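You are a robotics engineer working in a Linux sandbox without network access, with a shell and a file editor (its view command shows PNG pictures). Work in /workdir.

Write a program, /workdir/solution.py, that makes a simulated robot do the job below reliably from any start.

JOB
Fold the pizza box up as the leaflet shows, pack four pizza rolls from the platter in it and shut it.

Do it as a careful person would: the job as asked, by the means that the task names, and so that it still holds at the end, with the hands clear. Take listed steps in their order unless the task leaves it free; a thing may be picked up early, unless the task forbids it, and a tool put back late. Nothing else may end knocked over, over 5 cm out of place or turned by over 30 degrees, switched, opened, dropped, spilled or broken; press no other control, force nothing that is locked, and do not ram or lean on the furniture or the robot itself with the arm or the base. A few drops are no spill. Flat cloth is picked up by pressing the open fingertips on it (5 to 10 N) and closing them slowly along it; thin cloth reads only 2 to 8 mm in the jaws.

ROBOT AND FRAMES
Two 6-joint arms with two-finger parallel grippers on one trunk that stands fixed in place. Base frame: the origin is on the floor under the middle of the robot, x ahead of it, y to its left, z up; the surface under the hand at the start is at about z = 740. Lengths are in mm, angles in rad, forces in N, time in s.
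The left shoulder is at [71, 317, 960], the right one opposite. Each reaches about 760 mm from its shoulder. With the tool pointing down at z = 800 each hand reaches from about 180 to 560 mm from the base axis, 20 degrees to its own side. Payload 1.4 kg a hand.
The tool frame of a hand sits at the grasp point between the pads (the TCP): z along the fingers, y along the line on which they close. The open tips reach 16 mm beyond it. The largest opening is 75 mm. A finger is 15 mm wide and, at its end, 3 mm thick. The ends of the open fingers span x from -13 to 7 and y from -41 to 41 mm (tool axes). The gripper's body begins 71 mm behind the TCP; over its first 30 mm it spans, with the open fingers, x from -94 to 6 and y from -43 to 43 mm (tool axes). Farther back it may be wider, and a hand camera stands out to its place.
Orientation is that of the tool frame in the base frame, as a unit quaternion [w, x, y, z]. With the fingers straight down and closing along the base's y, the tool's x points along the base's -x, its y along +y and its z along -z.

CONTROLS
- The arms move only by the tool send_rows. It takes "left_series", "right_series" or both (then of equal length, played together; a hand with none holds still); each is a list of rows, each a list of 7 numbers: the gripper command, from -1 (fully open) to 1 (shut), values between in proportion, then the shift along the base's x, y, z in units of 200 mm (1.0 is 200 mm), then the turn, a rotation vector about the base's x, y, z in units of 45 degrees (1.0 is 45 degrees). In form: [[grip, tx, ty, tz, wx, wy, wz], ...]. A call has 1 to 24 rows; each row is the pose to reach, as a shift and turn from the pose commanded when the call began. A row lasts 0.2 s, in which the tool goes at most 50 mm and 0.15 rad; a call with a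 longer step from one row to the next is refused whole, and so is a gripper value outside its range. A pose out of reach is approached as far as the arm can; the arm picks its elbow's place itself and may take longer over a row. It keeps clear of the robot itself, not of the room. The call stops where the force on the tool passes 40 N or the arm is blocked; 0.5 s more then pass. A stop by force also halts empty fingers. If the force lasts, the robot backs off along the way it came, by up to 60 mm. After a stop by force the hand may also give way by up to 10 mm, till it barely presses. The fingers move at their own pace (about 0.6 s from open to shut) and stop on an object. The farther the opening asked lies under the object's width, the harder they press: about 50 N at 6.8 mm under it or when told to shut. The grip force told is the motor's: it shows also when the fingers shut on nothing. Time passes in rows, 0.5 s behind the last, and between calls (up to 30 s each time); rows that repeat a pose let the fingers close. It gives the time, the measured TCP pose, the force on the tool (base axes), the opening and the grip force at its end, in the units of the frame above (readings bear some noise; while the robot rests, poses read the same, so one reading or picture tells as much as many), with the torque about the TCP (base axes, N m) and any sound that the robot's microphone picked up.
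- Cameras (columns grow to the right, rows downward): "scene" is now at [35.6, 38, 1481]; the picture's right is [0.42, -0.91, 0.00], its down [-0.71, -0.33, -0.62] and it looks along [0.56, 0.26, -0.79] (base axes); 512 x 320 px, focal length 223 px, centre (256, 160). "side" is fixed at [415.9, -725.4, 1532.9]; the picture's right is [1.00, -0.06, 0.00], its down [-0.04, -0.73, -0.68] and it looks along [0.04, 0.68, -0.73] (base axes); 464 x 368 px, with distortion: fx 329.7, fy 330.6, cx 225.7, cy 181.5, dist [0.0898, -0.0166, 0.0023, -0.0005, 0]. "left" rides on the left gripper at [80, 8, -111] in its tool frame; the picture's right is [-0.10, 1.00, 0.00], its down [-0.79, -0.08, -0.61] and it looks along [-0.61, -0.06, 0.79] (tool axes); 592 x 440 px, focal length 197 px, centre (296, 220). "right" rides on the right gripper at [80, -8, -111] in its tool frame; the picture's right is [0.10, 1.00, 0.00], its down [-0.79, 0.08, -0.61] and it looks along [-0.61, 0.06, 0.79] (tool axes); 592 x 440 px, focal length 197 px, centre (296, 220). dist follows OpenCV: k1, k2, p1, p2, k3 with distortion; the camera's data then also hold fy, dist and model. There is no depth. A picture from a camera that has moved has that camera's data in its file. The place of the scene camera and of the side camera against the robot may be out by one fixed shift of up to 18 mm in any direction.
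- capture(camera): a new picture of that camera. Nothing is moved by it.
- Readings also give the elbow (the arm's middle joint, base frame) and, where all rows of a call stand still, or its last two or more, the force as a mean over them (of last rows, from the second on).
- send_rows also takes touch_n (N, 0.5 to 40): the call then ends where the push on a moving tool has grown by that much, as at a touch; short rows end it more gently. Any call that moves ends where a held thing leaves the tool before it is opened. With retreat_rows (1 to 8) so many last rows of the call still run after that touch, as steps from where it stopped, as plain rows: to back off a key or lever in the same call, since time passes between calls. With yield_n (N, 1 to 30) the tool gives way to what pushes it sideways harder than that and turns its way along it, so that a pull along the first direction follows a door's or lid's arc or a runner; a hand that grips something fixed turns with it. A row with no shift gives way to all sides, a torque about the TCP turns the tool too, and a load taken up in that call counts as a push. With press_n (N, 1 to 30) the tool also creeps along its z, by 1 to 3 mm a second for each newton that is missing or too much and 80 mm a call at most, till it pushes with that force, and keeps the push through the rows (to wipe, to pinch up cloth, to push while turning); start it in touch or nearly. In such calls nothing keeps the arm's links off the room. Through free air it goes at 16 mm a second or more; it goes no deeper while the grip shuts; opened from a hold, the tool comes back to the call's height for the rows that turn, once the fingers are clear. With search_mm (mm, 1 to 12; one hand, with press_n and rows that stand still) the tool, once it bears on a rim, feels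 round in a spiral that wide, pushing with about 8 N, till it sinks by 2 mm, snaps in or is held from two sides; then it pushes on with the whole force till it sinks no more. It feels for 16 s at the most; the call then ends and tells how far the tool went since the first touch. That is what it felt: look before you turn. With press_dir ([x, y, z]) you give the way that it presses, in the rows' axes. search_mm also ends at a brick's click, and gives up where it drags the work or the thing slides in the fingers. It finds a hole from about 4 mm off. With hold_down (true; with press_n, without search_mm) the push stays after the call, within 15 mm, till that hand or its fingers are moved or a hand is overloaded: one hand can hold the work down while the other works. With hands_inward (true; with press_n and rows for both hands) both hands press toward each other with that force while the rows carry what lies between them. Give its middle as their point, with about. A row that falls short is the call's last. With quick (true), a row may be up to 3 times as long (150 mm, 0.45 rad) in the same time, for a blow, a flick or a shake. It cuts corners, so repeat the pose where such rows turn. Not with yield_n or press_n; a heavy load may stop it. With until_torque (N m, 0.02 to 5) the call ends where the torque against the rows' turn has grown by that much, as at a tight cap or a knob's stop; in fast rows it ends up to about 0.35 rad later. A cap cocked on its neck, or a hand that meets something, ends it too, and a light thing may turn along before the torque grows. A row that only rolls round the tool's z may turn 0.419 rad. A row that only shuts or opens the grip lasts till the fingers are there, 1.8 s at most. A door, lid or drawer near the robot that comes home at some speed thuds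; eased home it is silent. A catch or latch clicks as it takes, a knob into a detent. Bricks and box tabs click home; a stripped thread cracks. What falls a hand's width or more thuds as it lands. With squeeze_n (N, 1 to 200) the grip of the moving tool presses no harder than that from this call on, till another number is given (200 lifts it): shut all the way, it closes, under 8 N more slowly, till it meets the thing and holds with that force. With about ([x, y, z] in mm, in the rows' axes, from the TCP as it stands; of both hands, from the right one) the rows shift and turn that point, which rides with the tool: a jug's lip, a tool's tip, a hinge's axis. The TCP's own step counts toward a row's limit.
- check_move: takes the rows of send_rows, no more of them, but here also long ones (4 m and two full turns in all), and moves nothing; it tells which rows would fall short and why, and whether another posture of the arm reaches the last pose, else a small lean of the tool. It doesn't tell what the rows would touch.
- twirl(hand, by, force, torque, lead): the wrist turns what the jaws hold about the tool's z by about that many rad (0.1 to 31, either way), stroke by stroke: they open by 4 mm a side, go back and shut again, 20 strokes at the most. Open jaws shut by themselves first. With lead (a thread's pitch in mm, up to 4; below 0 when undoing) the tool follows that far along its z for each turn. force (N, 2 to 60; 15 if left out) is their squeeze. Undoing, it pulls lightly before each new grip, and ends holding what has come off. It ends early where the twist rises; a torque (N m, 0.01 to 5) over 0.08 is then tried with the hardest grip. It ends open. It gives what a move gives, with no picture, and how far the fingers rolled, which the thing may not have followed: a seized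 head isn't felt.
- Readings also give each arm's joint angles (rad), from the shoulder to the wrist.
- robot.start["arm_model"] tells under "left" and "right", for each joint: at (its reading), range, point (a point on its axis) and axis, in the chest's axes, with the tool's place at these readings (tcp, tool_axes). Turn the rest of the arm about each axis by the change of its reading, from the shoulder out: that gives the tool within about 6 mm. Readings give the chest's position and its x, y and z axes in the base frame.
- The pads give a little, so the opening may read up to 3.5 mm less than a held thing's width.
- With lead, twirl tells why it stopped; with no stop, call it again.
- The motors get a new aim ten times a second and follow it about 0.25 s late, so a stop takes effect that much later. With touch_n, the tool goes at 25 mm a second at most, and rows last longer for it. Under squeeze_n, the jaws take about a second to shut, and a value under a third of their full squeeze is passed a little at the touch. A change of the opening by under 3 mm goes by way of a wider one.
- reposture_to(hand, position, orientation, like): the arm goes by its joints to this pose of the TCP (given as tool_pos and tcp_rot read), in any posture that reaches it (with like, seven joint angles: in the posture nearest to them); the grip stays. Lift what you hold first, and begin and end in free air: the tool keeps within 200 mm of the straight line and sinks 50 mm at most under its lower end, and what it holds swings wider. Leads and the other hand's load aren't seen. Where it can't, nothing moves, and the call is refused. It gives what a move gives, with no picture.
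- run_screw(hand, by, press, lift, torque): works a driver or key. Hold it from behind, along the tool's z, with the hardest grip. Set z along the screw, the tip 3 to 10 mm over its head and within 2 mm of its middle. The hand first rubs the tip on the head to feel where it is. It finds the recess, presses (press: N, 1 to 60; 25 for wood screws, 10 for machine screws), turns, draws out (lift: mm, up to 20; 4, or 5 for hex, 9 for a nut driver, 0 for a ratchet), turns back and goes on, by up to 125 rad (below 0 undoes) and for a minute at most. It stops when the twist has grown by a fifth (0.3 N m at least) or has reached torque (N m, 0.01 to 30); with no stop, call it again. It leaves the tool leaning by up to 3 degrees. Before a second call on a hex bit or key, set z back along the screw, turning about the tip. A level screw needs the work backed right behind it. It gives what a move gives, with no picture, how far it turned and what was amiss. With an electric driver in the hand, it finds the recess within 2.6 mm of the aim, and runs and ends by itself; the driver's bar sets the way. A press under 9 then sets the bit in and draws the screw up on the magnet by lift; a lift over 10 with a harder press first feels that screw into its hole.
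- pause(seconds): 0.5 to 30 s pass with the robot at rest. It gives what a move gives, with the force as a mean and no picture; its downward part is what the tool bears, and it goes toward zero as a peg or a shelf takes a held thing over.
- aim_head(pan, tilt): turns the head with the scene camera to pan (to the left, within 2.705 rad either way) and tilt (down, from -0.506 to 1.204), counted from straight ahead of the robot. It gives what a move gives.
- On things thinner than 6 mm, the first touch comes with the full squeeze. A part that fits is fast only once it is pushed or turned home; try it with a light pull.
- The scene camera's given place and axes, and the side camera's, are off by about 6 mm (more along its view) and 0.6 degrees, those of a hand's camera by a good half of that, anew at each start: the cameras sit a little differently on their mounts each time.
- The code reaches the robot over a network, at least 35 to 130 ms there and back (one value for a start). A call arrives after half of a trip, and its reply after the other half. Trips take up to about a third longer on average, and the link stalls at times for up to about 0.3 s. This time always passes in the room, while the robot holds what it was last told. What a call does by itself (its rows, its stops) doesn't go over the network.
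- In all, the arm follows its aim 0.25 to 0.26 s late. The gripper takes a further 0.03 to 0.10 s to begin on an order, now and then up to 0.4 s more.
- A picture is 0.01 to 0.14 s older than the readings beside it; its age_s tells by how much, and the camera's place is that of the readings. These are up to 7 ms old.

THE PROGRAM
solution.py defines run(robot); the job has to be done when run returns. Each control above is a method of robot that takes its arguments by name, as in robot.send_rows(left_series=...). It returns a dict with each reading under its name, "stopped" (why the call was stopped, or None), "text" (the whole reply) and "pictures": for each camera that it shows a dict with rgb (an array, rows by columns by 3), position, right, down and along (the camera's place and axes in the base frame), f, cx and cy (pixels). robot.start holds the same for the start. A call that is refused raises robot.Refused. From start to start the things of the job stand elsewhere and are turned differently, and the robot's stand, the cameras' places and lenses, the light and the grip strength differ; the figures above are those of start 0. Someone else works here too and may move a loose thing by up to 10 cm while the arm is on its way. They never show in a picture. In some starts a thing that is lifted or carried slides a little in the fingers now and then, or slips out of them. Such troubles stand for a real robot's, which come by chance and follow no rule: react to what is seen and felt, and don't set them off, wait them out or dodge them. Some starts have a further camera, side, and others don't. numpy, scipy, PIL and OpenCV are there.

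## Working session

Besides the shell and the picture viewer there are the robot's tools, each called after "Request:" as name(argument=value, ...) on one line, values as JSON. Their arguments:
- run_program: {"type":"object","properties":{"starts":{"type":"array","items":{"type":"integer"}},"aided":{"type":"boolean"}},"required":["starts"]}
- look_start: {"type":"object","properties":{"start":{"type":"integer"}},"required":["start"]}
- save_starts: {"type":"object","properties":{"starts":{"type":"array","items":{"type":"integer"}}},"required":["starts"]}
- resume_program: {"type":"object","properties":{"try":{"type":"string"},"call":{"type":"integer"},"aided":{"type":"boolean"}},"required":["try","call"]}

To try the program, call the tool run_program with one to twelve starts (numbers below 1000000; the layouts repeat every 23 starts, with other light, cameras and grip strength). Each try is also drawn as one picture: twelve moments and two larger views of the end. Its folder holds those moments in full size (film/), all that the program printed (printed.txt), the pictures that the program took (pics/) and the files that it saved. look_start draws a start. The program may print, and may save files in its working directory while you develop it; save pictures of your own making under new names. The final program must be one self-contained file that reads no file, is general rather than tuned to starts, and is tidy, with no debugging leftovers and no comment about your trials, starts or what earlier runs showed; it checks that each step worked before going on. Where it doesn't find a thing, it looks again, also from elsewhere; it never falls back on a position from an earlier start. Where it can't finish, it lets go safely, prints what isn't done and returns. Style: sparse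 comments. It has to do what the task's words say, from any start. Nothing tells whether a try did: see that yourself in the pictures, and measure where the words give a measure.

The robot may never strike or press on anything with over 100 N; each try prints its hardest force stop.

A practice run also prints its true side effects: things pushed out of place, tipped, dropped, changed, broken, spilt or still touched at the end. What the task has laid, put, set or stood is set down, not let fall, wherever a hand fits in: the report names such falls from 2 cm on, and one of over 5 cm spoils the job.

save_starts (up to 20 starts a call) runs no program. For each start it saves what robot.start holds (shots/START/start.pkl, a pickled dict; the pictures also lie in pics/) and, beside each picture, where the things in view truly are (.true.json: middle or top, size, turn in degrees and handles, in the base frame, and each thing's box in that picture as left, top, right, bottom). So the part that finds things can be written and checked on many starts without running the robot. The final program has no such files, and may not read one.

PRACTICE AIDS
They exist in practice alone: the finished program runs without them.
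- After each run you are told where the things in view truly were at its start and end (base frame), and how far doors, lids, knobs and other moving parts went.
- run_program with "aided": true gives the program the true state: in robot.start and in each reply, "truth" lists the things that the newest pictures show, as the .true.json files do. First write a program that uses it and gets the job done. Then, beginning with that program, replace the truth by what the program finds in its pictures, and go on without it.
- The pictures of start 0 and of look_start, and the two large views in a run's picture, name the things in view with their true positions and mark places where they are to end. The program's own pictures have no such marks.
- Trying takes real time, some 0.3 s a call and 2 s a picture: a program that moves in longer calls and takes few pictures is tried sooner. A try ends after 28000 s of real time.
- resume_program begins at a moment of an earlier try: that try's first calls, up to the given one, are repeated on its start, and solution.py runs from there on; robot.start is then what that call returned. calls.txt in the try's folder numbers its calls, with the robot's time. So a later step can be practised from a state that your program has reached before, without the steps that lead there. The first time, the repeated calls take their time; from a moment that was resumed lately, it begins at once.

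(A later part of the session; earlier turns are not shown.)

Request:
run_program(starts=[104,105,106,107,108,109,110,111,112,113,114,115])

```text
start 104: the program ran to its end; ended at 806 s after 532 calls; force stops 2, the hardest at 49 N; side effects: none; picture: runs/082_start104/film.png
truly, at the start (base frame, mm): pizza box middle [390.0, -195.0, 741.0], turned -178.0 degrees; pizza roll middle [379.0, 193.0, 754.0], turned -41.0 degrees; pizza box inside top [390.0, -197.0, 743.0], turned -178.0 degrees; pizza roll middle [506.0, 207.0, 754.0], turned -161.0 degrees; pizza roll middle [441.0, 264.0, 754.0], turned 119.0 degrees; pizza roll middle [444.0, 136.0, 754.0], turned 39.0 degrees; pizza box right front ear middle [270.0, -76.0, 741.0], turned to -0.0 degrees (shut 90.0, open 0.0); pizza box front wall middle [386.0, -74.0, 741.0], turned to -0.0 degrees (shut 90.0, open 0.0); pizza box wall top middle [385.0, -47.0, 741.0], turned to -0.0 degrees (shut 90.0, open 0.0); pizza box inner wall middle [384.0, -20.0, 741.0], turned to 0.0 degrees (shut 90.0, open 0.0); platter middle [443.0, 200.0, 745.0], turned -41.0 degrees; pizza box right side middle [274.0, -199.0, 741.0], turned to 0.0 degrees (shut 90.0, open 0.0); pizza box left front ear middle [501.0, -69.0, 741.0], turned to -0.0 degrees (shut 90.0, open 0.0); pizza box left side middle [505.0, -192.0, 741.0], turned to 0.0 degrees (shut 90.0, open 0.0); pizza box right back ear middle [278.0, -319.0, 741.0], turned to 0.0 degrees (shut 90.0, open 0.0); pizza box back wall middle [394.0, -316.0, 741.0], turned to -0.0 degrees (shut 90.0, open 0.0)
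truly, at the end (base frame, mm): pizza box middle [362.0, -108.0, 741.0], turned -180.0 degrees; pizza roll middle [400.0, -142.0, 753.0], turned -8.0 degrees; pizza box inside top [362.0, -110.0, 743.0], turned -180.0 degrees; pizza roll middle [326.0, -144.0, 753.0], turned 3.0 degrees; pizza roll middle [399.0, -67.0, 753.0], turned 124.0 degrees; pizza roll middle [330.0, -63.0, 753.0], turned 58.0 degrees; pizza box right back ear middle [298.0, -202.0, 766.0], turned to 89.7 degrees (shut 90.0, open 0.0)
truly, parts that move: pizza box right front ear turns from 90 (shut) to 0 (open) degrees: -0 at the start, -2.3 to 161.2 on the way, 89.6 at the end; pizza box front wall turns from 90 (shut) to 0 (open) degrees: -0 at the start, -0.8 to 90.6 on the way, 89.5 at the end; pizza box wall top turns from 90 (shut) to 0 (open) degrees: -0 at the start, -0.1 to 98 on the way, 80.3 at the end; pizza box inner wall turns from 90 (shut) to 0 (open) degrees: 0 at the start, 0 to 109.8 on the way, 98.8 at the end; pizza box right side turns from 90 (shut) to 0 (open) degrees: 0 at the start, 0 to 136 on the way, 89.6 at the end; pizza box left front ear turns from 90 (shut) to 0 (open) degrees: -0 at the start, -18.5 to 162 on the way, 89.6 at the end; pizza box left side turns from 90 (shut) to 0 (open) degrees: 0 at the start, 0 to 144.3 on the way, 89.6 at the end; pizza box right back ear turns from 90 (shut) to 0 (open) degrees: 0 at the start, -2.3 to 161.5 on the way, 89.7 at the end
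All done.

start 105: the program ran to its end; ended at 842 s after 560 calls; force stops 0; side effects: none; picture: runs/082_start105/film.png
truly, at the start (base frame, mm): pizza box middle [450.0, -240.0, 741.0], turned 159.0 degrees; pizza roll middle [552.0, 173.0, 754.0], turned -51.0 degrees; pizza box inside top [449.0, -242.0, 743.0], turned 159.0 degrees; pizza roll middle [626.0, 232.0, 754.0], turned 109.0 degrees; pizza roll middle [606.0, 106.0, 754.0], turned 29.0 degrees; pizza roll middle [680.0, 165.0, 754.0], turned -171.0 degrees; pizza box right side middle [341.0, -199.0, 741.0], turned to 0.0 degrees (shut 90.0, open 0.0); pizza box right front ear middle [385.0, -85.0, 741.0], turned to -0.0 degrees (shut 90.0, open 0.0); pizza box right back ear middle [299.0, -312.0, 741.0], turned to 0.0 degrees (shut 90.0, open 0.0); pizza box front wall middle [493.0, -127.0, 741.0], turned to -0.0 degrees (shut 90.0, open 0.0); pizza box wall top middle [502.0, -102.0, 741.0], turned to -0.0 degrees (shut 90.0, open 0.0); pizza box back wall middle [407.0, -353.0, 741.0], turned to -0.0 degrees (shut 90.0, open 0.0); pizza box inner wall middle [512.0, -77.0, 741.0], turned to 0.0 degrees (shut 90.0, open 0.0); pizza box left side middle [558.0, -281.0, 741.0], turned to 0.0 degrees (shut 90.0, open 0.0); pizza box left front ear middle [601.0, -167.0, 741.0], turned to -0.0 degrees (shut 90.0, open 0.0); pizza box right lid wing middle [265.0, -426.0, 741.0], turned to 0.0 degrees (shut 90.0, open 0.0)
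truly, at the end (base frame, mm): pizza box middle [395.0, -92.0, 741.0], turned 178.0 degrees; pizza roll middle [428.0, -123.0, 753.0], turned -17.0 degrees; pizza box inside top [395.0, -94.0, 743.0], turned 178.0 degrees; pizza roll middle [357.0, -125.0, 753.0], turned -68.0 degrees; pizza roll middle [433.0, -43.0, 753.0], turned 132.0 degrees; pizza roll middle [355.0, -51.0, 753.0], turned 107.0 degrees
truly, parts that move: pizza box right side turns from 90 (shut) to 0 (open) degrees: 0 at the start, 0 to 135.7 on the way, 89.4 at the end; pizza box right front ear turns from 90 (shut) to 0 (open) degrees: -0 at the start, -1.9 to 161.5 on the way, 89.6 at the end; pizza box right back ear turns from 90 (shut) to 0 (open) degrees: 0 at the start, -1.9 to 161.6 on the way, 89.5 at the end; pizza box front wall turns from 90 (shut) to 0 (open) degrees: -0 at the start, -1.5 to 91.5 on the way, 89.5 at the end; pizza box wall top turns from 90 (shut) to 0 (open) degrees: -0 at the start, -0.1 to 96.8 on the way, 79.6 at the end; pizza box back wall turns from 90 (shut) to 0 (open) degrees: -0 at the start, -1.9 to 90.5 on the way, 88.9 at the end; pizza box inner wall turns from 90 (shut) to 0 (open) degrees: 0 at the start, 0 to 105 on the way, 99.4 at the end; pizza box left side turns from 90 (shut) to 0 (open) degrees: 0 at the start, 0 to 137.3 on the way, 89.4 at the end
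All done.

start 106: the program ran to its end; ended at 774 s after 497 calls; force stops 1, the hardest at 40 N; side effects: none; picture: runs/082_start106/film.png
truly, at the start (base frame, mm): pizza box middle [479.0, -61.0, 741.0], turned 171.0 degrees; pizza roll middle [419.0, 268.0, 754.0], turned -14.0 degrees; pizza box inside top [479.0, -62.0, 743.0], turned 171.0 degrees; pizza roll middle [513.0, 261.0, 754.0], turned 146.0 degrees; pizza roll middle [426.0, 354.0, 754.0], turned -94.0 degrees; pizza roll middle [519.0, 347.0, 754.0], turned 66.0 degrees; pizza box right side middle [365.0, -42.0, 741.0], turned to 0.0 degrees (shut 90.0, open 0.0); pizza box right front ear middle [384.0, 79.0, 741.0], turned to -0.0 degrees (shut 90.0, open 0.0); pizza box right back ear middle [346.0, -161.0, 741.0], turned to 0.0 degrees (shut 90.0, open 0.0); platter middle [469.0, 308.0, 745.0], turned -94.0 degrees; pizza box front wall middle [498.0, 59.0, 741.0], turned to -0.0 degrees (shut 90.0, open 0.0); pizza box back wall middle [460.0, -180.0, 741.0], turned to -0.0 degrees (shut 90.0, open 0.0); pizza box wall top middle [502.0, 86.0, 741.0], turned to -0.0 degrees (shut 90.0, open 0.0); pizza box right lid wing middle [336.0, -280.0, 741.0], turned to 0.0 degrees (shut 90.0, open 0.0); pizza box inner wall middle [507.0, 112.0, 741.0], turned to 0.0 degrees (shut 90.0, open 0.0); pizza box lid middle [441.0, -294.0, 741.0], turned to 0.0 degrees (shut 90.0, open 0.0)
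truly, at the end (base frame, mm): pizza box middle [374.0, -178.0, 741.0], turned -176.0 degrees; pizza roll middle [419.0, 268.0, 754.0], turned -14.0 degrees; pizza box inside top [374.0, -180.0, 743.0], turned -176.0 degrees; pizza roll middle [513.0, 261.0, 754.0], turned 146.0 degrees; pizza roll middle [426.0, 354.0, 754.0], turned -94.0 degrees; pizza roll middle [519.0, 347.0, 754.0], turned 66.0 degrees; pizza box right lid wing middle [287.0, -425.0, 742.0], turned to 0.4 degrees (shut 90.0, open 0.0); pizza box lid flap middle [401.0, -524.0, 742.0], turned to 0.3 degrees (shut 90.0, open 0.0); pizza box lid middle [392.0, -413.0, 742.0], turned to -0.0 degrees (shut 90.0, open 0.0); pizza box right back ear middle [315.0, -277.0, 768.0], turned to 86.9 degrees (shut 90.0, open 0.0); pizza box left lid wing middle [498.0, -409.0, 742.0], turned to 0.1 degrees (shut 90.0, open 0.0); pizza box back wall middle [383.0, -298.0, 742.0], turned to 0.0 degrees (shut 90.0, open 0.0)
truly, parts that move: pizza box right side turns from 90 (shut) to 0 (open) degrees: 0 at the start, 0 to 142.2 on the way, 84.8 at the end; pizza box right front ear turns from 90 (shut) to 0 (open) degrees: -0 at the start, -17.1 to 160.2 on the way, 87.5 at the end; pizza box right back ear turns from 90 (shut) to 0 (open) degrees: 0 at the start, -17.1 to 162.6 on the way, 86.9 at the end; pizza box front wall turns from 90 (shut) to 0 (open) degrees: -0 at the start, -1.1 to 90.7 on the way, 14.6 at the end; pizza box back wall turns from 90 (shut) to 0 (open) degrees: -0 at the start, -2.6 to 6.5 on the way, 0 at the end; pizza box wall top turns from 90 (shut) to 0 (open) degrees: -0 at the start, -0 to 79.4 on the way, 44.8 at the end; pizza box right lid wing turns from 90 (shut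) to 0 (open) degrees: 0 at the start, 0 to 0.6 on the way, 0.4 at the end; pizza box inner wall turns from 90 (shut) to 0 (open) degrees: 0 at the start, 0 to 119.5 on the way, 69 at the end
While trying to lock the front wall: the front wall has sprung open.
While trying to lock the front wall: the inner wall did not come down.
While trying to lock the front wall: the inner wall did not come down.
While trying to lock the front wall: the inner wall did not come down.
While trying to lock the front wall: the inner wall did not come down.
Not done: lock the front wall, crease the wings and the flap, raise the back wall, pack the rolls, shut the lid.

start 107: the program ran to its end; ended at 877 s after 583 calls; force stops 1, the hardest at 40 N; side effects: none; picture: runs/082_start107/film.png
truly, at the start (base frame, mm): pizza box middle [359.0, -200.0, 741.0], turned -159.0 degrees; pizza roll middle [415.0, 156.0, 754.0], turned -90.0 degrees; pizza box inside top [360.0, -202.0, 743.0], turned -159.0 degrees; pizza roll middle [385.0, 237.0, 754.0], turned -10.0 degrees; pizza roll middle [503.0, 188.0, 754.0], turned 110.0 degrees; pizza roll middle [473.0, 269.0, 754.0], turned -170.0 degrees; platter middle [444.0, 213.0, 745.0], turned 110.0 degrees; pizza box wall top middle [305.0, -62.0, 741.0], turned to -0.0 degrees (shut 90.0, open 0.0); pizza box inner wall middle [295.0, -37.0, 741.0], turned to 0.0 degrees (shut 90.0, open 0.0); pizza box front wall middle [315.0, -88.0, 741.0], turned to -0.0 degrees (shut 90.0, open 0.0); pizza box right front ear middle [207.0, -129.0, 741.0], turned to -0.0 degrees (shut 90.0, open 0.0); pizza box left front ear middle [422.0, -44.0, 741.0], turned to -0.0 degrees (shut 90.0, open 0.0); pizza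 box right side middle [251.0, -243.0, 741.0], turned to 0.0 degrees (shut 90.0, open 0.0); pizza box left side middle [467.0, -158.0, 741.0], turned to 0.0 degrees (shut 90.0, open 0.0); pizza box back wall middle [403.0, -313.0, 741.0], turned to -0.0 degrees (shut 90.0, open 0.0); pizza box right back ear middle [295.0, -354.0, 741.0], turned to 0.0 degrees (shut 90.0, open 0.0)
truly, at the end (base frame, mm): pizza box middle [380.0, -115.0, 741.0], turned 177.0 degrees; pizza roll middle [412.0, -151.0, 753.0], turned -136.0 degrees; pizza box inside top [380.0, -117.0, 743.0], turned 177.0 degrees; pizza roll middle [340.0, -149.0, 753.0], turned 65.0 degrees; pizza roll middle [419.0, -71.0, 753.0], turned -100.0 degrees; pizza roll middle [344.0, -70.0, 753.0], turned 73.0 degrees
truly, parts that move: pizza box wall top turns from 90 (shut) to 0 (open) degrees: -0 at the start, -0.1 to 96.3 on the way, 78.9 at the end; pizza box inner wall turns from 90 (shut) to 0 (open) degrees: 0 at the start, 0 to 108.7 on the way, 100.1 at the end; pizza box front wall turns from 90 (shut) to 0 (open) degrees: -0 at the start, -2.9 to 90.9 on the way, 89.5 at the end; pizza box right front ear turns from 90 (shut) to 0 (open) degrees: -0 at the start, -2.8 to 160.6 on the way, 89.6 at the end; pizza box left front ear turns from 90 (shut) to 0 (open) degrees: -0 at the start, -3.6 to 159.1 on the way, 89.6 at the end; pizza box right side turns from 90 (shut) to 0 (open) degrees: 0 at the start, 0 to 135.1 on the way, 89.5 at the end; pizza box left side turns from 90 (shut) to 0 (open) degrees: 0 at the start, 0 to 137 on the way, 89.5 at the end; pizza box back wall turns from 90 (shut) to 0 (open) degrees: -0 at the start, -1.7 to 73.7 on the way, 26.3 at the end
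All done.

start 108: the program ran to its end; ended at 823 s after 525 calls; force stops 0; side effects: none; picture: runs/082_start108/film.png
truly, at the start (base frame, mm): pizza box middle [450.0, -257.0, 741.0], turned -169.0 degrees; pizza roll middle [366.0, 204.0, 754.0], turned -19.0 degrees; pizza box inside top [450.0, -259.0, 743.0], turned -169.0 degrees; pizza roll middle [383.0, 119.0, 754.0], turned -99.0 degrees; pizza roll middle [475.0, 138.0, 754.0], turned 101.0 degrees; pizza roll middle [458.0, 222.0, 754.0], turned -179.0 degrees; pizza box right front ear middle [313.0, -159.0, 741.0], turned to -0.0 degrees (shut 90.0, open 0.0); pizza box front wall middle [427.0, -139.0, 741.0], turned to -0.0 degrees (shut 90.0, open 0.0); pizza box wall top middle [422.0, -112.0, 741.0], turned to -0.0 degrees (shut 90.0, open 0.0); pizza box inner wall middle [417.0, -85.0, 741.0], turned to 0.0 degrees (shut 90.0, open 0.0); pizza box right side middle [336.0, -279.0, 741.0], turned to 0.0 degrees (shut 90.0, open 0.0); pizza box left front ear middle [540.0, -115.0, 741.0], turned to -0.0 degrees (shut 90.0, open 0.0); pizza box left side middle [563.0, -236.0, 741.0], turned to 0.0 degrees (shut 90.0, open 0.0); pizza box right back ear middle [359.0, -397.0, 741.0], turned to 0.0 degrees (shut 90.0, open 0.0); pizza box back wall middle [473.0, -376.0, 741.0], turned to -0.0 degrees (shut 90.0, open 0.0); pizza box left back ear middle [586.0, -354.0, 741.0], turned to 0.0 degrees (shut 90.0, open 0.0)
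truly, at the end (base frame, mm): pizza box middle [371.0, -120.0, 741.0], turned 180.0 degrees; pizza roll middle [405.0, -153.0, 753.0], turned -144.0 degrees; pizza box inside top [371.0, -122.0, 743.0], turned 180.0 degrees; pizza roll middle [333.0, -155.0, 753.0], turned 146.0 degrees; pizza roll middle [408.0, -78.0, 753.0], turned -79.0 degrees; pizza roll middle [337.0, -75.0, 753.0], turned 135.0 degrees; pizza box right back ear middle [305.0, -213.0, 766.0], turned to 90.2 degrees (shut 90.0, open 0.0)
truly, parts that move: pizza box right front ear turns from 90 (shut) to 0 (open) degrees: -0 at the start, -13.4 to 161.1 on the way, 89.6 at the end; pizza box front wall turns from 90 (shut) to 0 (open) degrees: -0 at the start, -2.2 to 90.6 on the way, 89.4 at the end; pizza box wall top turns from 90 (shut) to 0 (open) degrees: -0 at the start, -0.1 to 97.8 on the way, 84.6 at the end; pizza box inner wall turns from 90 (shut) to 0 (open) degrees: 0 at the start, 0 to 96.6 on the way, 94.5 at the end; pizza box right side turns from 90 (shut) to 0 (open) degrees: 0 at the start, 0 to 141 on the way, 89.5 at the end; pizza box left front ear turns from 90 (shut) to 0 (open) degrees: -0 at the start, -12.6 to 159.5 on the way, 89.6 at the end; pizza box left side turns from 90 (shut) to 0 (open) degrees: 0 at the start, 0 to 142.1 on the way, 89.5 at the end; pizza box right back ear turns from 90 (shut) to 0 (open) degrees: 0 at the start, -13.4 to 161.8 on the way, 90.2 at the end
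All done.

start 109: the program ran to its end; ended at 898 s after 608 calls; force stops 0; side effects: none; picture: runs/082_start109/film.png
truly, at the start (base frame, mm): pizza box middle [504.0, -207.0, 741.0], turned 154.0 degrees; pizza roll middle [493.0, 79.0, 754.0], turned 104.0 degrees; pizza box inside top [504.0, -209.0, 743.0], turned 154.0 degrees; pizza roll middle [555.0, 140.0, 754.0], turned 24.0 degrees; pizza roll middle [427.0, 147.0, 754.0], turned -56.0 degrees; pizza roll middle [489.0, 207.0, 754.0], turned -136.0 degrees; pizza box right side middle [400.0, -156.0, 741.0], turned to 0.0 degrees (shut 90.0, open 0.0); pizza box right back ear middle [348.0, -264.0, 741.0], turned to 0.0 degrees (shut 90.0, open 0.0); platter middle [491.0, 143.0, 745.0], turned -136.0 degrees; pizza box right front ear middle [455.0, -46.0, 741.0], turned to -0.0 degrees (shut 90.0, open 0.0); pizza box back wall middle [451.0, -316.0, 741.0], turned to -0.0 degrees (shut 90.0, open 0.0); pizza box right lid wing middle [304.0, -375.0, 741.0], turned to 0.0 degrees (shut 90.0, open 0.0); pizza box front wall middle [558.0, -99.0, 741.0], turned to -0.0 degrees (shut 90.0, open 0.0); pizza box wall top middle [570.0, -74.0, 741.0], turned to -0.0 degrees (shut 90.0, open 0.0); pizza box inner wall middle [582.0, -50.0, 741.0], turned to 0.0 degrees (shut 90.0, open 0.0); pizza box lid middle [400.0, -419.0, 741.0], turned to 0.0 degrees (shut 90.0, open 0.0)
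truly, at the end (base frame, mm): pizza box middle [374.0, -116.0, 741.0], turned -180.0 degrees; pizza roll middle [410.0, -151.0, 753.0], turned 56.0 degrees; pizza box inside top [374.0, -118.0, 743.0], turned -180.0 degrees; pizza roll middle [336.0, -150.0, 753.0], turned -89.0 degrees; pizza roll middle [409.0, -75.0, 753.0], turned 20.0 degrees; pizza roll middle [331.0, -80.0, 753.0], turned -139.0 degrees; pizza box right back ear middle [310.0, -210.0, 766.0], turned to 90.5 degrees (shut 90.0, open 0.0); pizza box back wall middle [375.0, -213.0, 766.0], turned to 88.1 degrees (shut 90.0, open 0.0)
truly, parts that move: pizza box right side turns from 90 (shut) to 0 (open) degrees: 0 at the start, 0 to 135.5 on the way, 89.5 at the end; pizza box right back ear turns from 90 (shut) to 0 (open) degrees: 0 at the start, -1.6 to 162.1 on the way, 90.5 at the end; pizza box right front ear turns from 90 (shut) to 0 (open) degrees: -0 at the start, -1.7 to 160.2 on the way, 89.6 at the end; pizza box back wall turns from 90 (shut) to 0 (open) degrees: -0 at the start, -2.2 to 88.1 on the way, 88.1 at the end; pizza box right lid wing turns from 90 (shut) to 0 (open) degrees: 0 at the start, 0 to 154.8 on the way, 91.4 at the end; pizza box front wall turns from 90 (shut) to 0 (open) degrees: -0 at the start, -1.3 to 90.7 on the way, 89.5 at the end; pizza box wall top turns from 90 (shut) to 0 (open) degrees: -0 at the start, -0.1 to 98.4 on the way, 81.1 at the end; pizza box inner wall turns from 90 (shut) to 0 (open) degrees: 0 at the start, 0 to 110.8 on the way, 98 at the end
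All done.

start 110: the program ran to its end; ended at 901 s after 578 calls; force stops 0; side effects: none; picture: runs/082_start110/film.png
truly, at the start (base frame, mm): pizza box middle [503.0, -91.0, 741.0], turned 166.0 degrees; pizza roll middle [556.0, 337.0, 754.0], turned -138.0 degrees; pizza box inside top [503.0, -93.0, 743.0], turned 166.0 degrees; pizza roll middle [498.0, 263.0, 754.0], turned 22.0 degrees; pizza roll middle [566.0, 210.0, 754.0], turned -58.0 degrees; pizza roll middle [624.0, 284.0, 754.0], turned 142.0 degrees; pizza box right side middle [391.0, -64.0, 741.0], turned to 0.0 degrees (shut 90.0, open 0.0); pizza box right front ear middle [420.0, 55.0, 741.0], turned to -0.0 degrees (shut 90.0, open 0.0); pizza box right back ear middle [362.0, -181.0, 741.0], turned to 0.0 degrees (shut 90.0, open 0.0); pizza box front wall middle [532.0, 26.0, 741.0], turned to -0.0 degrees (shut 90.0, open 0.0); pizza box back wall middle [474.0, -209.0, 741.0], turned to -0.0 degrees (shut 90.0, open 0.0); pizza box wall top middle [539.0, 52.0, 741.0], turned to -0.0 degrees (shut 90.0, open 0.0); pizza box right lid wing middle [343.0, -299.0, 741.0], turned to 0.0 degrees (shut 90.0, open 0.0); platter middle [561.0, 274.0, 745.0], turned 142.0 degrees; pizza box inner wall middle [545.0, 79.0, 741.0], turned to 0.0 degrees (shut 90.0, open 0.0); pizza box lid middle [447.0, -321.0, 741.0], turned to 0.0 degrees (shut 90.0, open 0.0)
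truly, at the end (base frame, mm): pizza box middle [382.0, -108.0, 741.0], turned -180.0 degrees; pizza roll middle [409.0, -140.0, 753.0], turned -73.0 degrees; pizza box inside top [382.0, -110.0, 743.0], turned -180.0 degrees; pizza roll middle [326.0, -144.0, 753.0], turned 23.0 degrees; pizza roll middle [418.0, -69.0, 753.0], turned 127.0 degrees; pizza roll middle [345.0, -70.0, 753.0], turned -32.0 degrees
truly, parts that move: pizza box right side turns from 90 (shut) to 0 (open) degrees: 0 at the start, 0 to 135.9 on the way, 89.6 at the end; pizza box right front ear turns from 90 (shut) to 0 (open) degrees: -0 at the start, -2.1 to 161.8 on the way, 89.6 at the end; pizza box right back ear turns from 90 (shut) to 0 (open) degrees: 0 at the start, -2.2 to 160.7 on the way, 89.7 at the end; pizza box front wall turns from 90 (shut) to 0 (open) degrees: -0 at the start, -2.3 to 90.9 on the way, 89.5 at the end; pizza box back wall turns from 90 (shut) to 0 (open) degrees: -0 at the start, -1 to 87.5 on the way, 87.5 at the end; pizza box wall top turns from 90 (shut) to 0 (open) degrees: -0 at the start, -0.1 to 96.7 on the way, 80.2 at the end; pizza box right lid wing turns from 90 (shut) to 0 (open) degrees: 0 at the start, 0 to 155.3 on the way, 92 at the end; pizza box inner wall turns from 90 (shut) to 0 (open) degrees: 0 at the start, 0 to 109 on the way, 98.8 at the end
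While trying to fold the sides up: the place is out of reach.
All done.

start 111: the program ran to its end; ended at 836 s after 559 calls; force stops 0; side effects: none; picture: runs/082_start111/film.png
truly, at the start (base frame, mm): pizza box middle [418.0, -198.0, 741.0], turned -147.0 degrees; pizza roll middle [524.0, 163.0, 754.0], turned 146.0 degrees; pizza box inside top [419.0, -200.0, 743.0], turned -147.0 degrees; pizza roll middle [453.0, 211.0, 754.0], turned -134.0 degrees; pizza roll middle [400.0, 132.0, 754.0], turned 26.0 degrees; pizza roll middle [472.0, 85.0, 754.0], turned -54.0 degrees; pizza box front wall middle [352.0, -97.0, 741.0], turned to -0.0 degrees (shut 90.0, open 0.0); pizza box wall top middle [338.0, -74.0, 741.0], turned to -0.0 degrees (shut 90.0, open 0.0); pizza box right front ear middle [255.0, -159.0, 741.0], turned to -0.0 degrees (shut 90.0, open 0.0); pizza box right side middle [321.0, -261.0, 741.0], turned to 0.0 degrees (shut 90.0, open 0.0); pizza box inner wall middle [323.0, -52.0, 741.0], turned to 0.0 degrees (shut 90.0, open 0.0); pizza box left front ear middle [448.0, -33.0, 741.0], turned to -0.0 degrees (shut 90.0, open 0.0); pizza box left side middle [515.0, -135.0, 741.0], turned to 0.0 degrees (shut 90.0, open 0.0); pizza box back wall middle [484.0, -300.0, 741.0], turned to -0.0 degrees (shut 90.0, open 0.0); pizza box right back ear middle [387.0, -362.0, 741.0], turned to 0.0 degrees (shut 90.0, open 0.0); pizza box left back ear middle [581.0, -236.0, 741.0], turned to 0.0 degrees (shut 90.0, open 0.0)
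truly, at the end (base frame, mm): pizza box middle [338.0, -123.0, 741.0], turned 180.0 degrees; pizza roll middle [374.0, -159.0, 753.0], turned -85.0 degrees; pizza box inside top [338.0, -125.0, 743.0], turned 180.0 degrees; pizza roll middle [305.0, -162.0, 753.0], turned 58.0 degrees; pizza roll middle [375.0, -78.0, 753.0], turned 118.0 degrees; pizza roll middle [300.0, -86.0, 753.0], turned -148.0 degrees; pizza box right back ear middle [273.0, -217.0, 766.0], turned to 89.4 degrees (shut 90.0, open 0.0)
truly, parts that move: pizza box front wall turns from 90 (shut) to 0 (open) degrees: -0 at the start, -2.9 to 90.7 on the way, 89.5 at the end; pizza box wall top turns from 90 (shut) to 0 (open) degrees: -0 at the start, -0.1 to 98.3 on the way, 80.2 at the end; pizza box right front ear turns from 90 (shut) to 0 (open) degrees: -0 at the start, -12.9 to 161.2 on the way, 89.6 at the end; pizza box right side turns from 90 (shut) to 0 (open) degrees: 0 at the start, 0 to 140.7 on the way, 89.7 at the end; pizza box inner wall turns from 90 (shut) to 0 (open) degrees: 0 at the start, 0 to 108.1 on the way, 98.8 at the end; pizza box left front ear turns from 90 (shut) to 0 (open) degrees: -0 at the start, -10.4 to 161.1 on the way, 89.6 at the end; pizza box left side turns from 90 (shut) to 0 (open) degrees: 0 at the start, 0 to 141 on the way, 89.6 at the end; pizza box back wall turns from 90 (shut) to 0 (open) degrees: -0 at the start, -1.1 to 90.5 on the way, 90.5 at the end
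All done.

start 112: the program ran to its end; ended at 936 s after 575 calls; force stops 0; side effects: none; picture: runs/082_start112/film.png
truly, at the start (base frame, mm): pizza box middle [447.0, -263.0, 741.0], turned -165.0 degrees; pizza roll middle [465.0, 74.0, 754.0], turned 94.0 degrees; pizza box inside top [447.0, -265.0, 743.0], turned -165.0 degrees; pizza roll middle [537.0, 122.0, 754.0], turned 14.0 degrees; pizza roll middle [485.0, 200.0, 754.0], turned -146.0 degrees; pizza roll middle [413.0, 152.0, 754.0], turned -66.0 degrees; pizza box right front ear middle [303.0, -176.0, 741.0], turned to -0.0 degrees (shut 90.0, open 0.0); pizza box front wall middle [415.0, -147.0, 741.0], turned to -0.0 degrees (shut 90.0, open 0.0); pizza box right side middle [335.0, -294.0, 741.0], turned to 0.0 degrees (shut 90.0, open 0.0); pizza box wall top middle [408.0, -120.0, 741.0], turned to -0.0 degrees (shut 90.0, open 0.0); pizza box inner wall middle [400.0, -94.0, 741.0], turned to 0.0 degrees (shut 90.0, open 0.0); pizza box left front ear middle [526.0, -115.0, 741.0], turned to -0.0 degrees (shut 90.0, open 0.0); pizza box right back ear middle [367.0, -410.0, 741.0], turned to 0.0 degrees (shut 90.0, open 0.0); pizza box left side middle [558.0, -233.0, 741.0], turned to 0.0 degrees (shut 90.0, open 0.0); pizza box back wall middle [479.0, -380.0, 741.0], turned to -0.0 degrees (shut 90.0, open 0.0); pizza box left back ear middle [590.0, -349.0, 741.0], turned to 0.0 degrees (shut 90.0, open 0.0)
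truly, at the end (base frame, mm): pizza box middle [352.0, -122.0, 741.0], turned 180.0 degrees; pizza roll middle [384.0, -151.0, 753.0], turned 51.0 degrees; pizza box inside top [352.0, -124.0, 743.0], turned 180.0 degrees; pizza roll middle [311.0, -154.0, 753.0], turned -21.0 degrees; pizza roll middle [391.0, -70.0, 753.0], turned -60.0 degrees; pizza roll middle [319.0, -68.0, 753.0], turned 125.0 degrees; pizza box right back ear middle [287.0, -215.0, 766.0], turned to 89.8 degrees (shut 90.0, open 0.0); pizza box back wall middle [351.0, -220.0, 766.0], turned to 87.7 degrees (shut 90.0, open 0.0)
truly, parts that move: pizza box right front ear turns from 90 (shut) to 0 (open) degrees: -0 at the start, -10.5 to 161.1 on the way, 89.6 at the end; pizza box front wall turns from 90 (shut) to 0 (open) degrees: -0 at the start, -0.6 to 90.6 on the way, 89.5 at the end; pizza box right side turns from 90 (shut) to 0 (open) degrees: 0 at the start, 0 to 139.6 on the way, 89.5 at the end; pizza box wall top turns from 90 (shut) to 0 (open) degrees: -0 at the start, -0.1 to 97.3 on the way, 79.9 at the end; pizza box inner wall turns from 90 (shut) to 0 (open) degrees: 0 at the start, 0 to 109.5 on the way, 99.1 at the end; pizza box left front ear turns from 90 (shut) to 0 (open) degrees: -0 at the start, -19.1 to 161.4 on the way, 89.6 at the end; pizza box right back ear turns from 90 (shut) to 0 (open) degrees: 0 at the start, -10.5 to 161.3 on the way, 89.8 at the end; pizza box left side turns from 90 (shut) to 0 (open) degrees: 0 at the start, 0 to 144.6 on the way, 89.1 at the end
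All done.

start 113: the program ran to its end; ended at 911 s after 553 calls; force stops 2, the hardest at 40 N; side effects: none; picture: runs/082_start113/film.png
truly, at the start (base frame, mm): pizza box middle [479.0, -295.0, 741.0], turned -174.0 degrees; pizza roll middle [611.0, 99.0, 754.0], turned 51.0 degrees; pizza box inside top [479.0, -297.0, 743.0], turned -174.0 degrees; pizza roll middle [666.0, 165.0, 754.0], turned 131.0 degrees; pizza roll middle [539.0, 158.0, 754.0], turned -149.0 degrees; pizza roll middle [593.0, 225.0, 754.0], turned -69.0 degrees; pizza box right front ear middle [352.0, -185.0, 741.0], turned to -0.0 degrees (shut 90.0, open 0.0); pizza box wall top middle [465.0, -148.0, 741.0], turned to -0.0 degrees (shut 90.0, open 0.0); pizza box front wall middle [468.0, -175.0, 741.0], turned to -0.0 degrees (shut 90.0, open 0.0); pizza box inner wall middle [462.0, -121.0, 741.0], turned to 0.0 degrees (shut 90.0, open 0.0); pizza box right side middle [364.0, -307.0, 741.0], turned to 0.0 degrees (shut 90.0, open 0.0); pizza box left front ear middle [582.0, -162.0, 741.0], turned to -0.0 degrees (shut 90.0, open 0.0); pizza box left side middle [594.0, -284.0, 741.0], turned to 0.0 degrees (shut 90.0, open 0.0); pizza box right back ear middle [376.0, -426.0, 741.0], turned to 0.0 degrees (shut 90.0, open 0.0); pizza box back wall middle [491.0, -415.0, 741.0], turned to -0.0 degrees (shut 90.0, open 0.0); pizza box left back ear middle [606.0, -404.0, 741.0], turned to 0.0 degrees (shut 90.0, open 0.0)
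truly, at the end (base frame, mm): pizza box middle [378.0, -111.0, 741.0], turned 178.0 degrees; pizza roll middle [414.0, -147.0, 753.0], turned 21.0 degrees; pizza box inside top [378.0, -113.0, 743.0], turned 178.0 degrees; pizza roll middle [337.0, -146.0, 753.0], turned -166.0 degrees; pizza roll middle [414.0, -68.0, 753.0], turned -55.0 degrees; pizza roll middle [343.0, -74.0, 753.0], turned 161.0 degrees
truly, parts that move: pizza box right front ear turns from 90 (shut) to 0 (open) degrees: -0 at the start, -1.7 to 161.3 on the way, 89.6 at the end; pizza box wall top turns from 90 (shut) to 0 (open) degrees: -0 at the start, -0.1 to 98.3 on the way, 81 at the end; pizza box front wall turns from 90 (shut) to 0 (open) degrees: -0 at the start, -0.8 to 90.9 on the way, 89.5 at the end; pizza box inner wall turns from 90 (shut) to 0 (open) degrees: 0 at the start, -0.1 to 109 on the way, 98.1 at the end; pizza box right side turns from 90 (shut) to 0 (open) degrees: 0 at the start, 0 to 135.6 on the way, 89.4 at the end; pizza box left front ear turns from 90 (shut) to 0 (open) degrees: -0 at the start, -18.4 to 160.9 on the way, 89.6 at the end; pizza box left side turns from 90 (shut) to 0 (open) degrees: 0 at the start, 0 to 144.3 on the way, 89.4 at the end; pizza box right back ear turns from 90 (shut) to 0 (open) degrees: 0 at the start, -1.8 to 161.4 on the way, 89.5 at the end
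All done.

start 114: the program ran to its end; ended at 938 s after 660 calls; force stops 2, the hardest at 40 N; side effects: none; picture: runs/082_start114/film.png
truly, at the start (base frame, mm): pizza box middle [445.0, -63.0, 741.0], turned 179.0 degrees; pizza roll middle [505.0, 269.0, 754.0], turned 85.0 degrees; pizza box inside top [445.0, -65.0, 743.0], turned 179.0 degrees; pizza roll middle [583.0, 305.0, 754.0], turned 5.0 degrees; pizza roll middle [466.0, 355.0, 754.0], turned -75.0 degrees; pizza roll middle [544.0, 390.0, 754.0], turned -155.0 degrees; pizza box right side middle [329.0, -62.0, 741.0], turned to 0.0 degrees (shut 90.0, open 0.0); pizza box right front ear middle [331.0, 61.0, 741.0], turned to -0.0 degrees (shut 90.0, open 0.0); pizza box right back ear middle [328.0, -182.0, 741.0], turned to 0.0 degrees (shut 90.0, open 0.0); pizza box front wall middle [446.0, 58.0, 741.0], turned to -0.0 degrees (shut 90.0, open 0.0); pizza box wall top middle [447.0, 85.0, 741.0], turned to -0.0 degrees (shut 90.0, open 0.0); pizza box inner wall middle [447.0, 112.0, 741.0], turned to 0.0 degrees (shut 90.0, open 0.0); pizza box back wall middle [443.0, -184.0, 741.0], turned to -0.0 degrees (shut 90.0, open 0.0); platter middle [525.0, 330.0, 745.0], turned -155.0 degrees; pizza box right lid wing middle [336.0, -301.0, 741.0], turned to 0.0 degrees (shut 90.0, open 0.0); pizza box left side middle [561.0, -65.0, 741.0], turned to 0.0 degrees (shut 90.0, open 0.0)
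truly, at the end (base frame, mm): pizza box middle [376.0, -108.0, 742.0], turned 180.0 degrees; pizza roll middle [505.0, 269.0, 754.0], turned 85.0 degrees; pizza box inside top [376.0, -110.0, 743.0], turned 180.0 degrees; pizza roll middle [583.0, 305.0, 754.0], turned 5.0 degrees; pizza roll middle [466.0, 355.0, 754.0], turned -75.0 degrees; pizza roll middle [544.0, 390.0, 754.0], turned -155.0 degrees; pizza box lid flap middle [375.0, -448.0, 757.0], turned to 54.1 degrees (shut 90.0, open 0.0); pizza box right lid wing middle [289.0, -348.0, 760.0], turned to 93.2 degrees (shut 90.0, open 0.0); pizza box lid middle [375.0, -345.0, 741.0], turned to 0.0 degrees (shut 90.0, open 0.0); pizza box left lid wing middle [464.0, -348.0, 760.0], turned to 85.4 degrees (shut 90.0, open 0.0); pizza box right back ear middle [311.0, -204.0, 766.0], turned to 85.1 degrees (shut 90.0, open 0.0)
truly, parts that move: pizza box right side turns from 90 (shut) to 0 (open) degrees: 0 at the start, 0 to 135.6 on the way, 88.7 at the end; pizza box right front ear turns from 90 (shut) to 0 (open) degrees: -0 at the start, -1.7 to 161.3 on the way, 89.6 at the end; pizza box right back ear turns from 90 (shut) to 0 (open) degrees: 0 at the start, -1.7 to 160.7 on the way, 85.1 at the end; pizza box front wall turns from 90 (shut) to 0 (open) degrees: -0 at the start, -2.2 to 90.7 on the way, 89.5 at the end; pizza box wall top turns from 90 (shut) to 0 (open) degrees: -0 at the start, -0 to 97 on the way, 80.3 at the end; pizza box inner wall turns from 90 (shut) to 0 (open) degrees: 0 at the start, 0 to 106.6 on the way, 98.7 at the end; pizza box back wall turns from 90 (shut) to 0 (open) degrees: -0 at the start, -1.1 to 7.3 on the way, -0 at the end; pizza box right lid wing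 turns from 90 (shut) to 0 (open) degrees: 0 at the start, 0 to 157.2 on the way, 93.2 at the end
While trying to raise the back wall: an ear does not stay in.
While trying to raise the back wall: an ear does not stay in.
While trying to raise the back wall: an ear does not stay in.
While trying to raise the back wall: an ear does not stay in.
While trying to raise the back wall: an ear does not stay in.
Not done: raise the back wall, pack the rolls, shut the lid.

start 115: the program ran to its end; ended at 976 s after 610 calls; force stops 0; side effects: none; picture: runs/082_start115/film.png
truly, at the start (base frame, mm): pizza box middle [451.0, -81.0, 741.0], turned -172.0 degrees; pizza roll middle [540.0, 298.0, 754.0], turned 57.0 degrees; pizza box inside top [451.0, -82.0, 743.0], turned -172.0 degrees; pizza roll middle [577.0, 384.0, 754.0], turned -143.0 degrees; pizza roll middle [461.0, 332.0, 754.0], turned -23.0 degrees; pizza roll middle [498.0, 418.0, 754.0], turned 137.0 degrees; pizza box right front ear middle [320.0, 26.0, 741.0], turned to -0.0 degrees (shut 90.0, open 0.0); pizza box right side middle [336.0, -96.0, 741.0], turned to 0.0 degrees (shut 90.0, open 0.0); pizza box front wall middle [435.0, 39.0, 741.0], turned to -0.0 degrees (shut 90.0, open 0.0); pizza box wall top middle [432.0, 66.0, 741.0], turned to -0.0 degrees (shut 90.0, open 0.0); platter middle [519.0, 358.0, 745.0], turned -23.0 degrees; pizza box inner wall middle [428.0, 93.0, 741.0], turned to 0.0 degrees (shut 90.0, open 0.0); pizza box right back ear middle [352.0, -215.0, 741.0], turned to 0.0 degrees (shut 90.0, open 0.0); pizza box back wall middle [467.0, -200.0, 741.0], turned to -0.0 degrees (shut 90.0, open 0.0); pizza box left front ear middle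 [550.0, 56.0, 741.0], turned to -0.0 degrees (shut 90.0, open 0.0); pizza box left side middle [566.0, -65.0, 741.0], turned to 0.0 degrees (shut 90.0, open 0.0)
truly, at the end (base frame, mm): pizza box middle [381.0, -120.0, 741.0], turned 179.0 degrees; pizza roll middle [418.0, -156.0, 753.0], turned 10.0 degrees; pizza box inside top [381.0, -121.0, 743.0], turned 179.0 degrees; pizza roll middle [342.0, -154.0, 753.0], turned -38.0 degrees; pizza roll middle [418.0, -81.0, 753.0], turned -145.0 degrees; pizza roll middle [348.0, -79.0, 753.0], turned 151.0 degrees; platter middle [519.0, 358.0, 745.0], turned -23.0 degrees; pizza box right back ear middle [314.0, -212.0, 766.0], turned to 89.6 degrees (shut 90.0, open 0.0)
truly, parts that move: pizza box right front ear turns from 90 (shut) to 0 (open) degrees: -0 at the start, -12.8 to 161.4 on the way, 89.6 at the end; pizza box right side turns from 90 (shut) to 0 (open) degrees: 0 at the start, 0 to 140.7 on the way, 89.6 at the end; pizza box front wall turns from 90 (shut) to 0 (open) degrees: -0 at the start, -2.2 to 90.8 on the way, 89.5 at the end; pizza box wall top turns from 90 (shut) to 0 (open) degrees: -0 at the start, -0.1 to 97.8 on the way, 80 at the end; pizza box inner wall turns from 90 (shut) to 0 (open) degrees: 0 at the start, 0 to 108.7 on the way, 99 at the end; pizza box right back ear turns from 90 (shut) to 0 (open) degrees: 0 at the start, -12.8 to 161.4 on the way, 89.6 at the end; pizza box back wall turns from 90 (shut) to 0 (open) degrees: -0 at the start, -0.6 to 87.5 on the way, 87.5 at the end; pizza box left front ear turns from 90 (shut) to 0 (open) degrees: -0 at the start, -17.6 to 158.5 on the way, 89.6 at the end
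While trying to crease the wings and the flap: the arm was stopped on its way.
All done.
```

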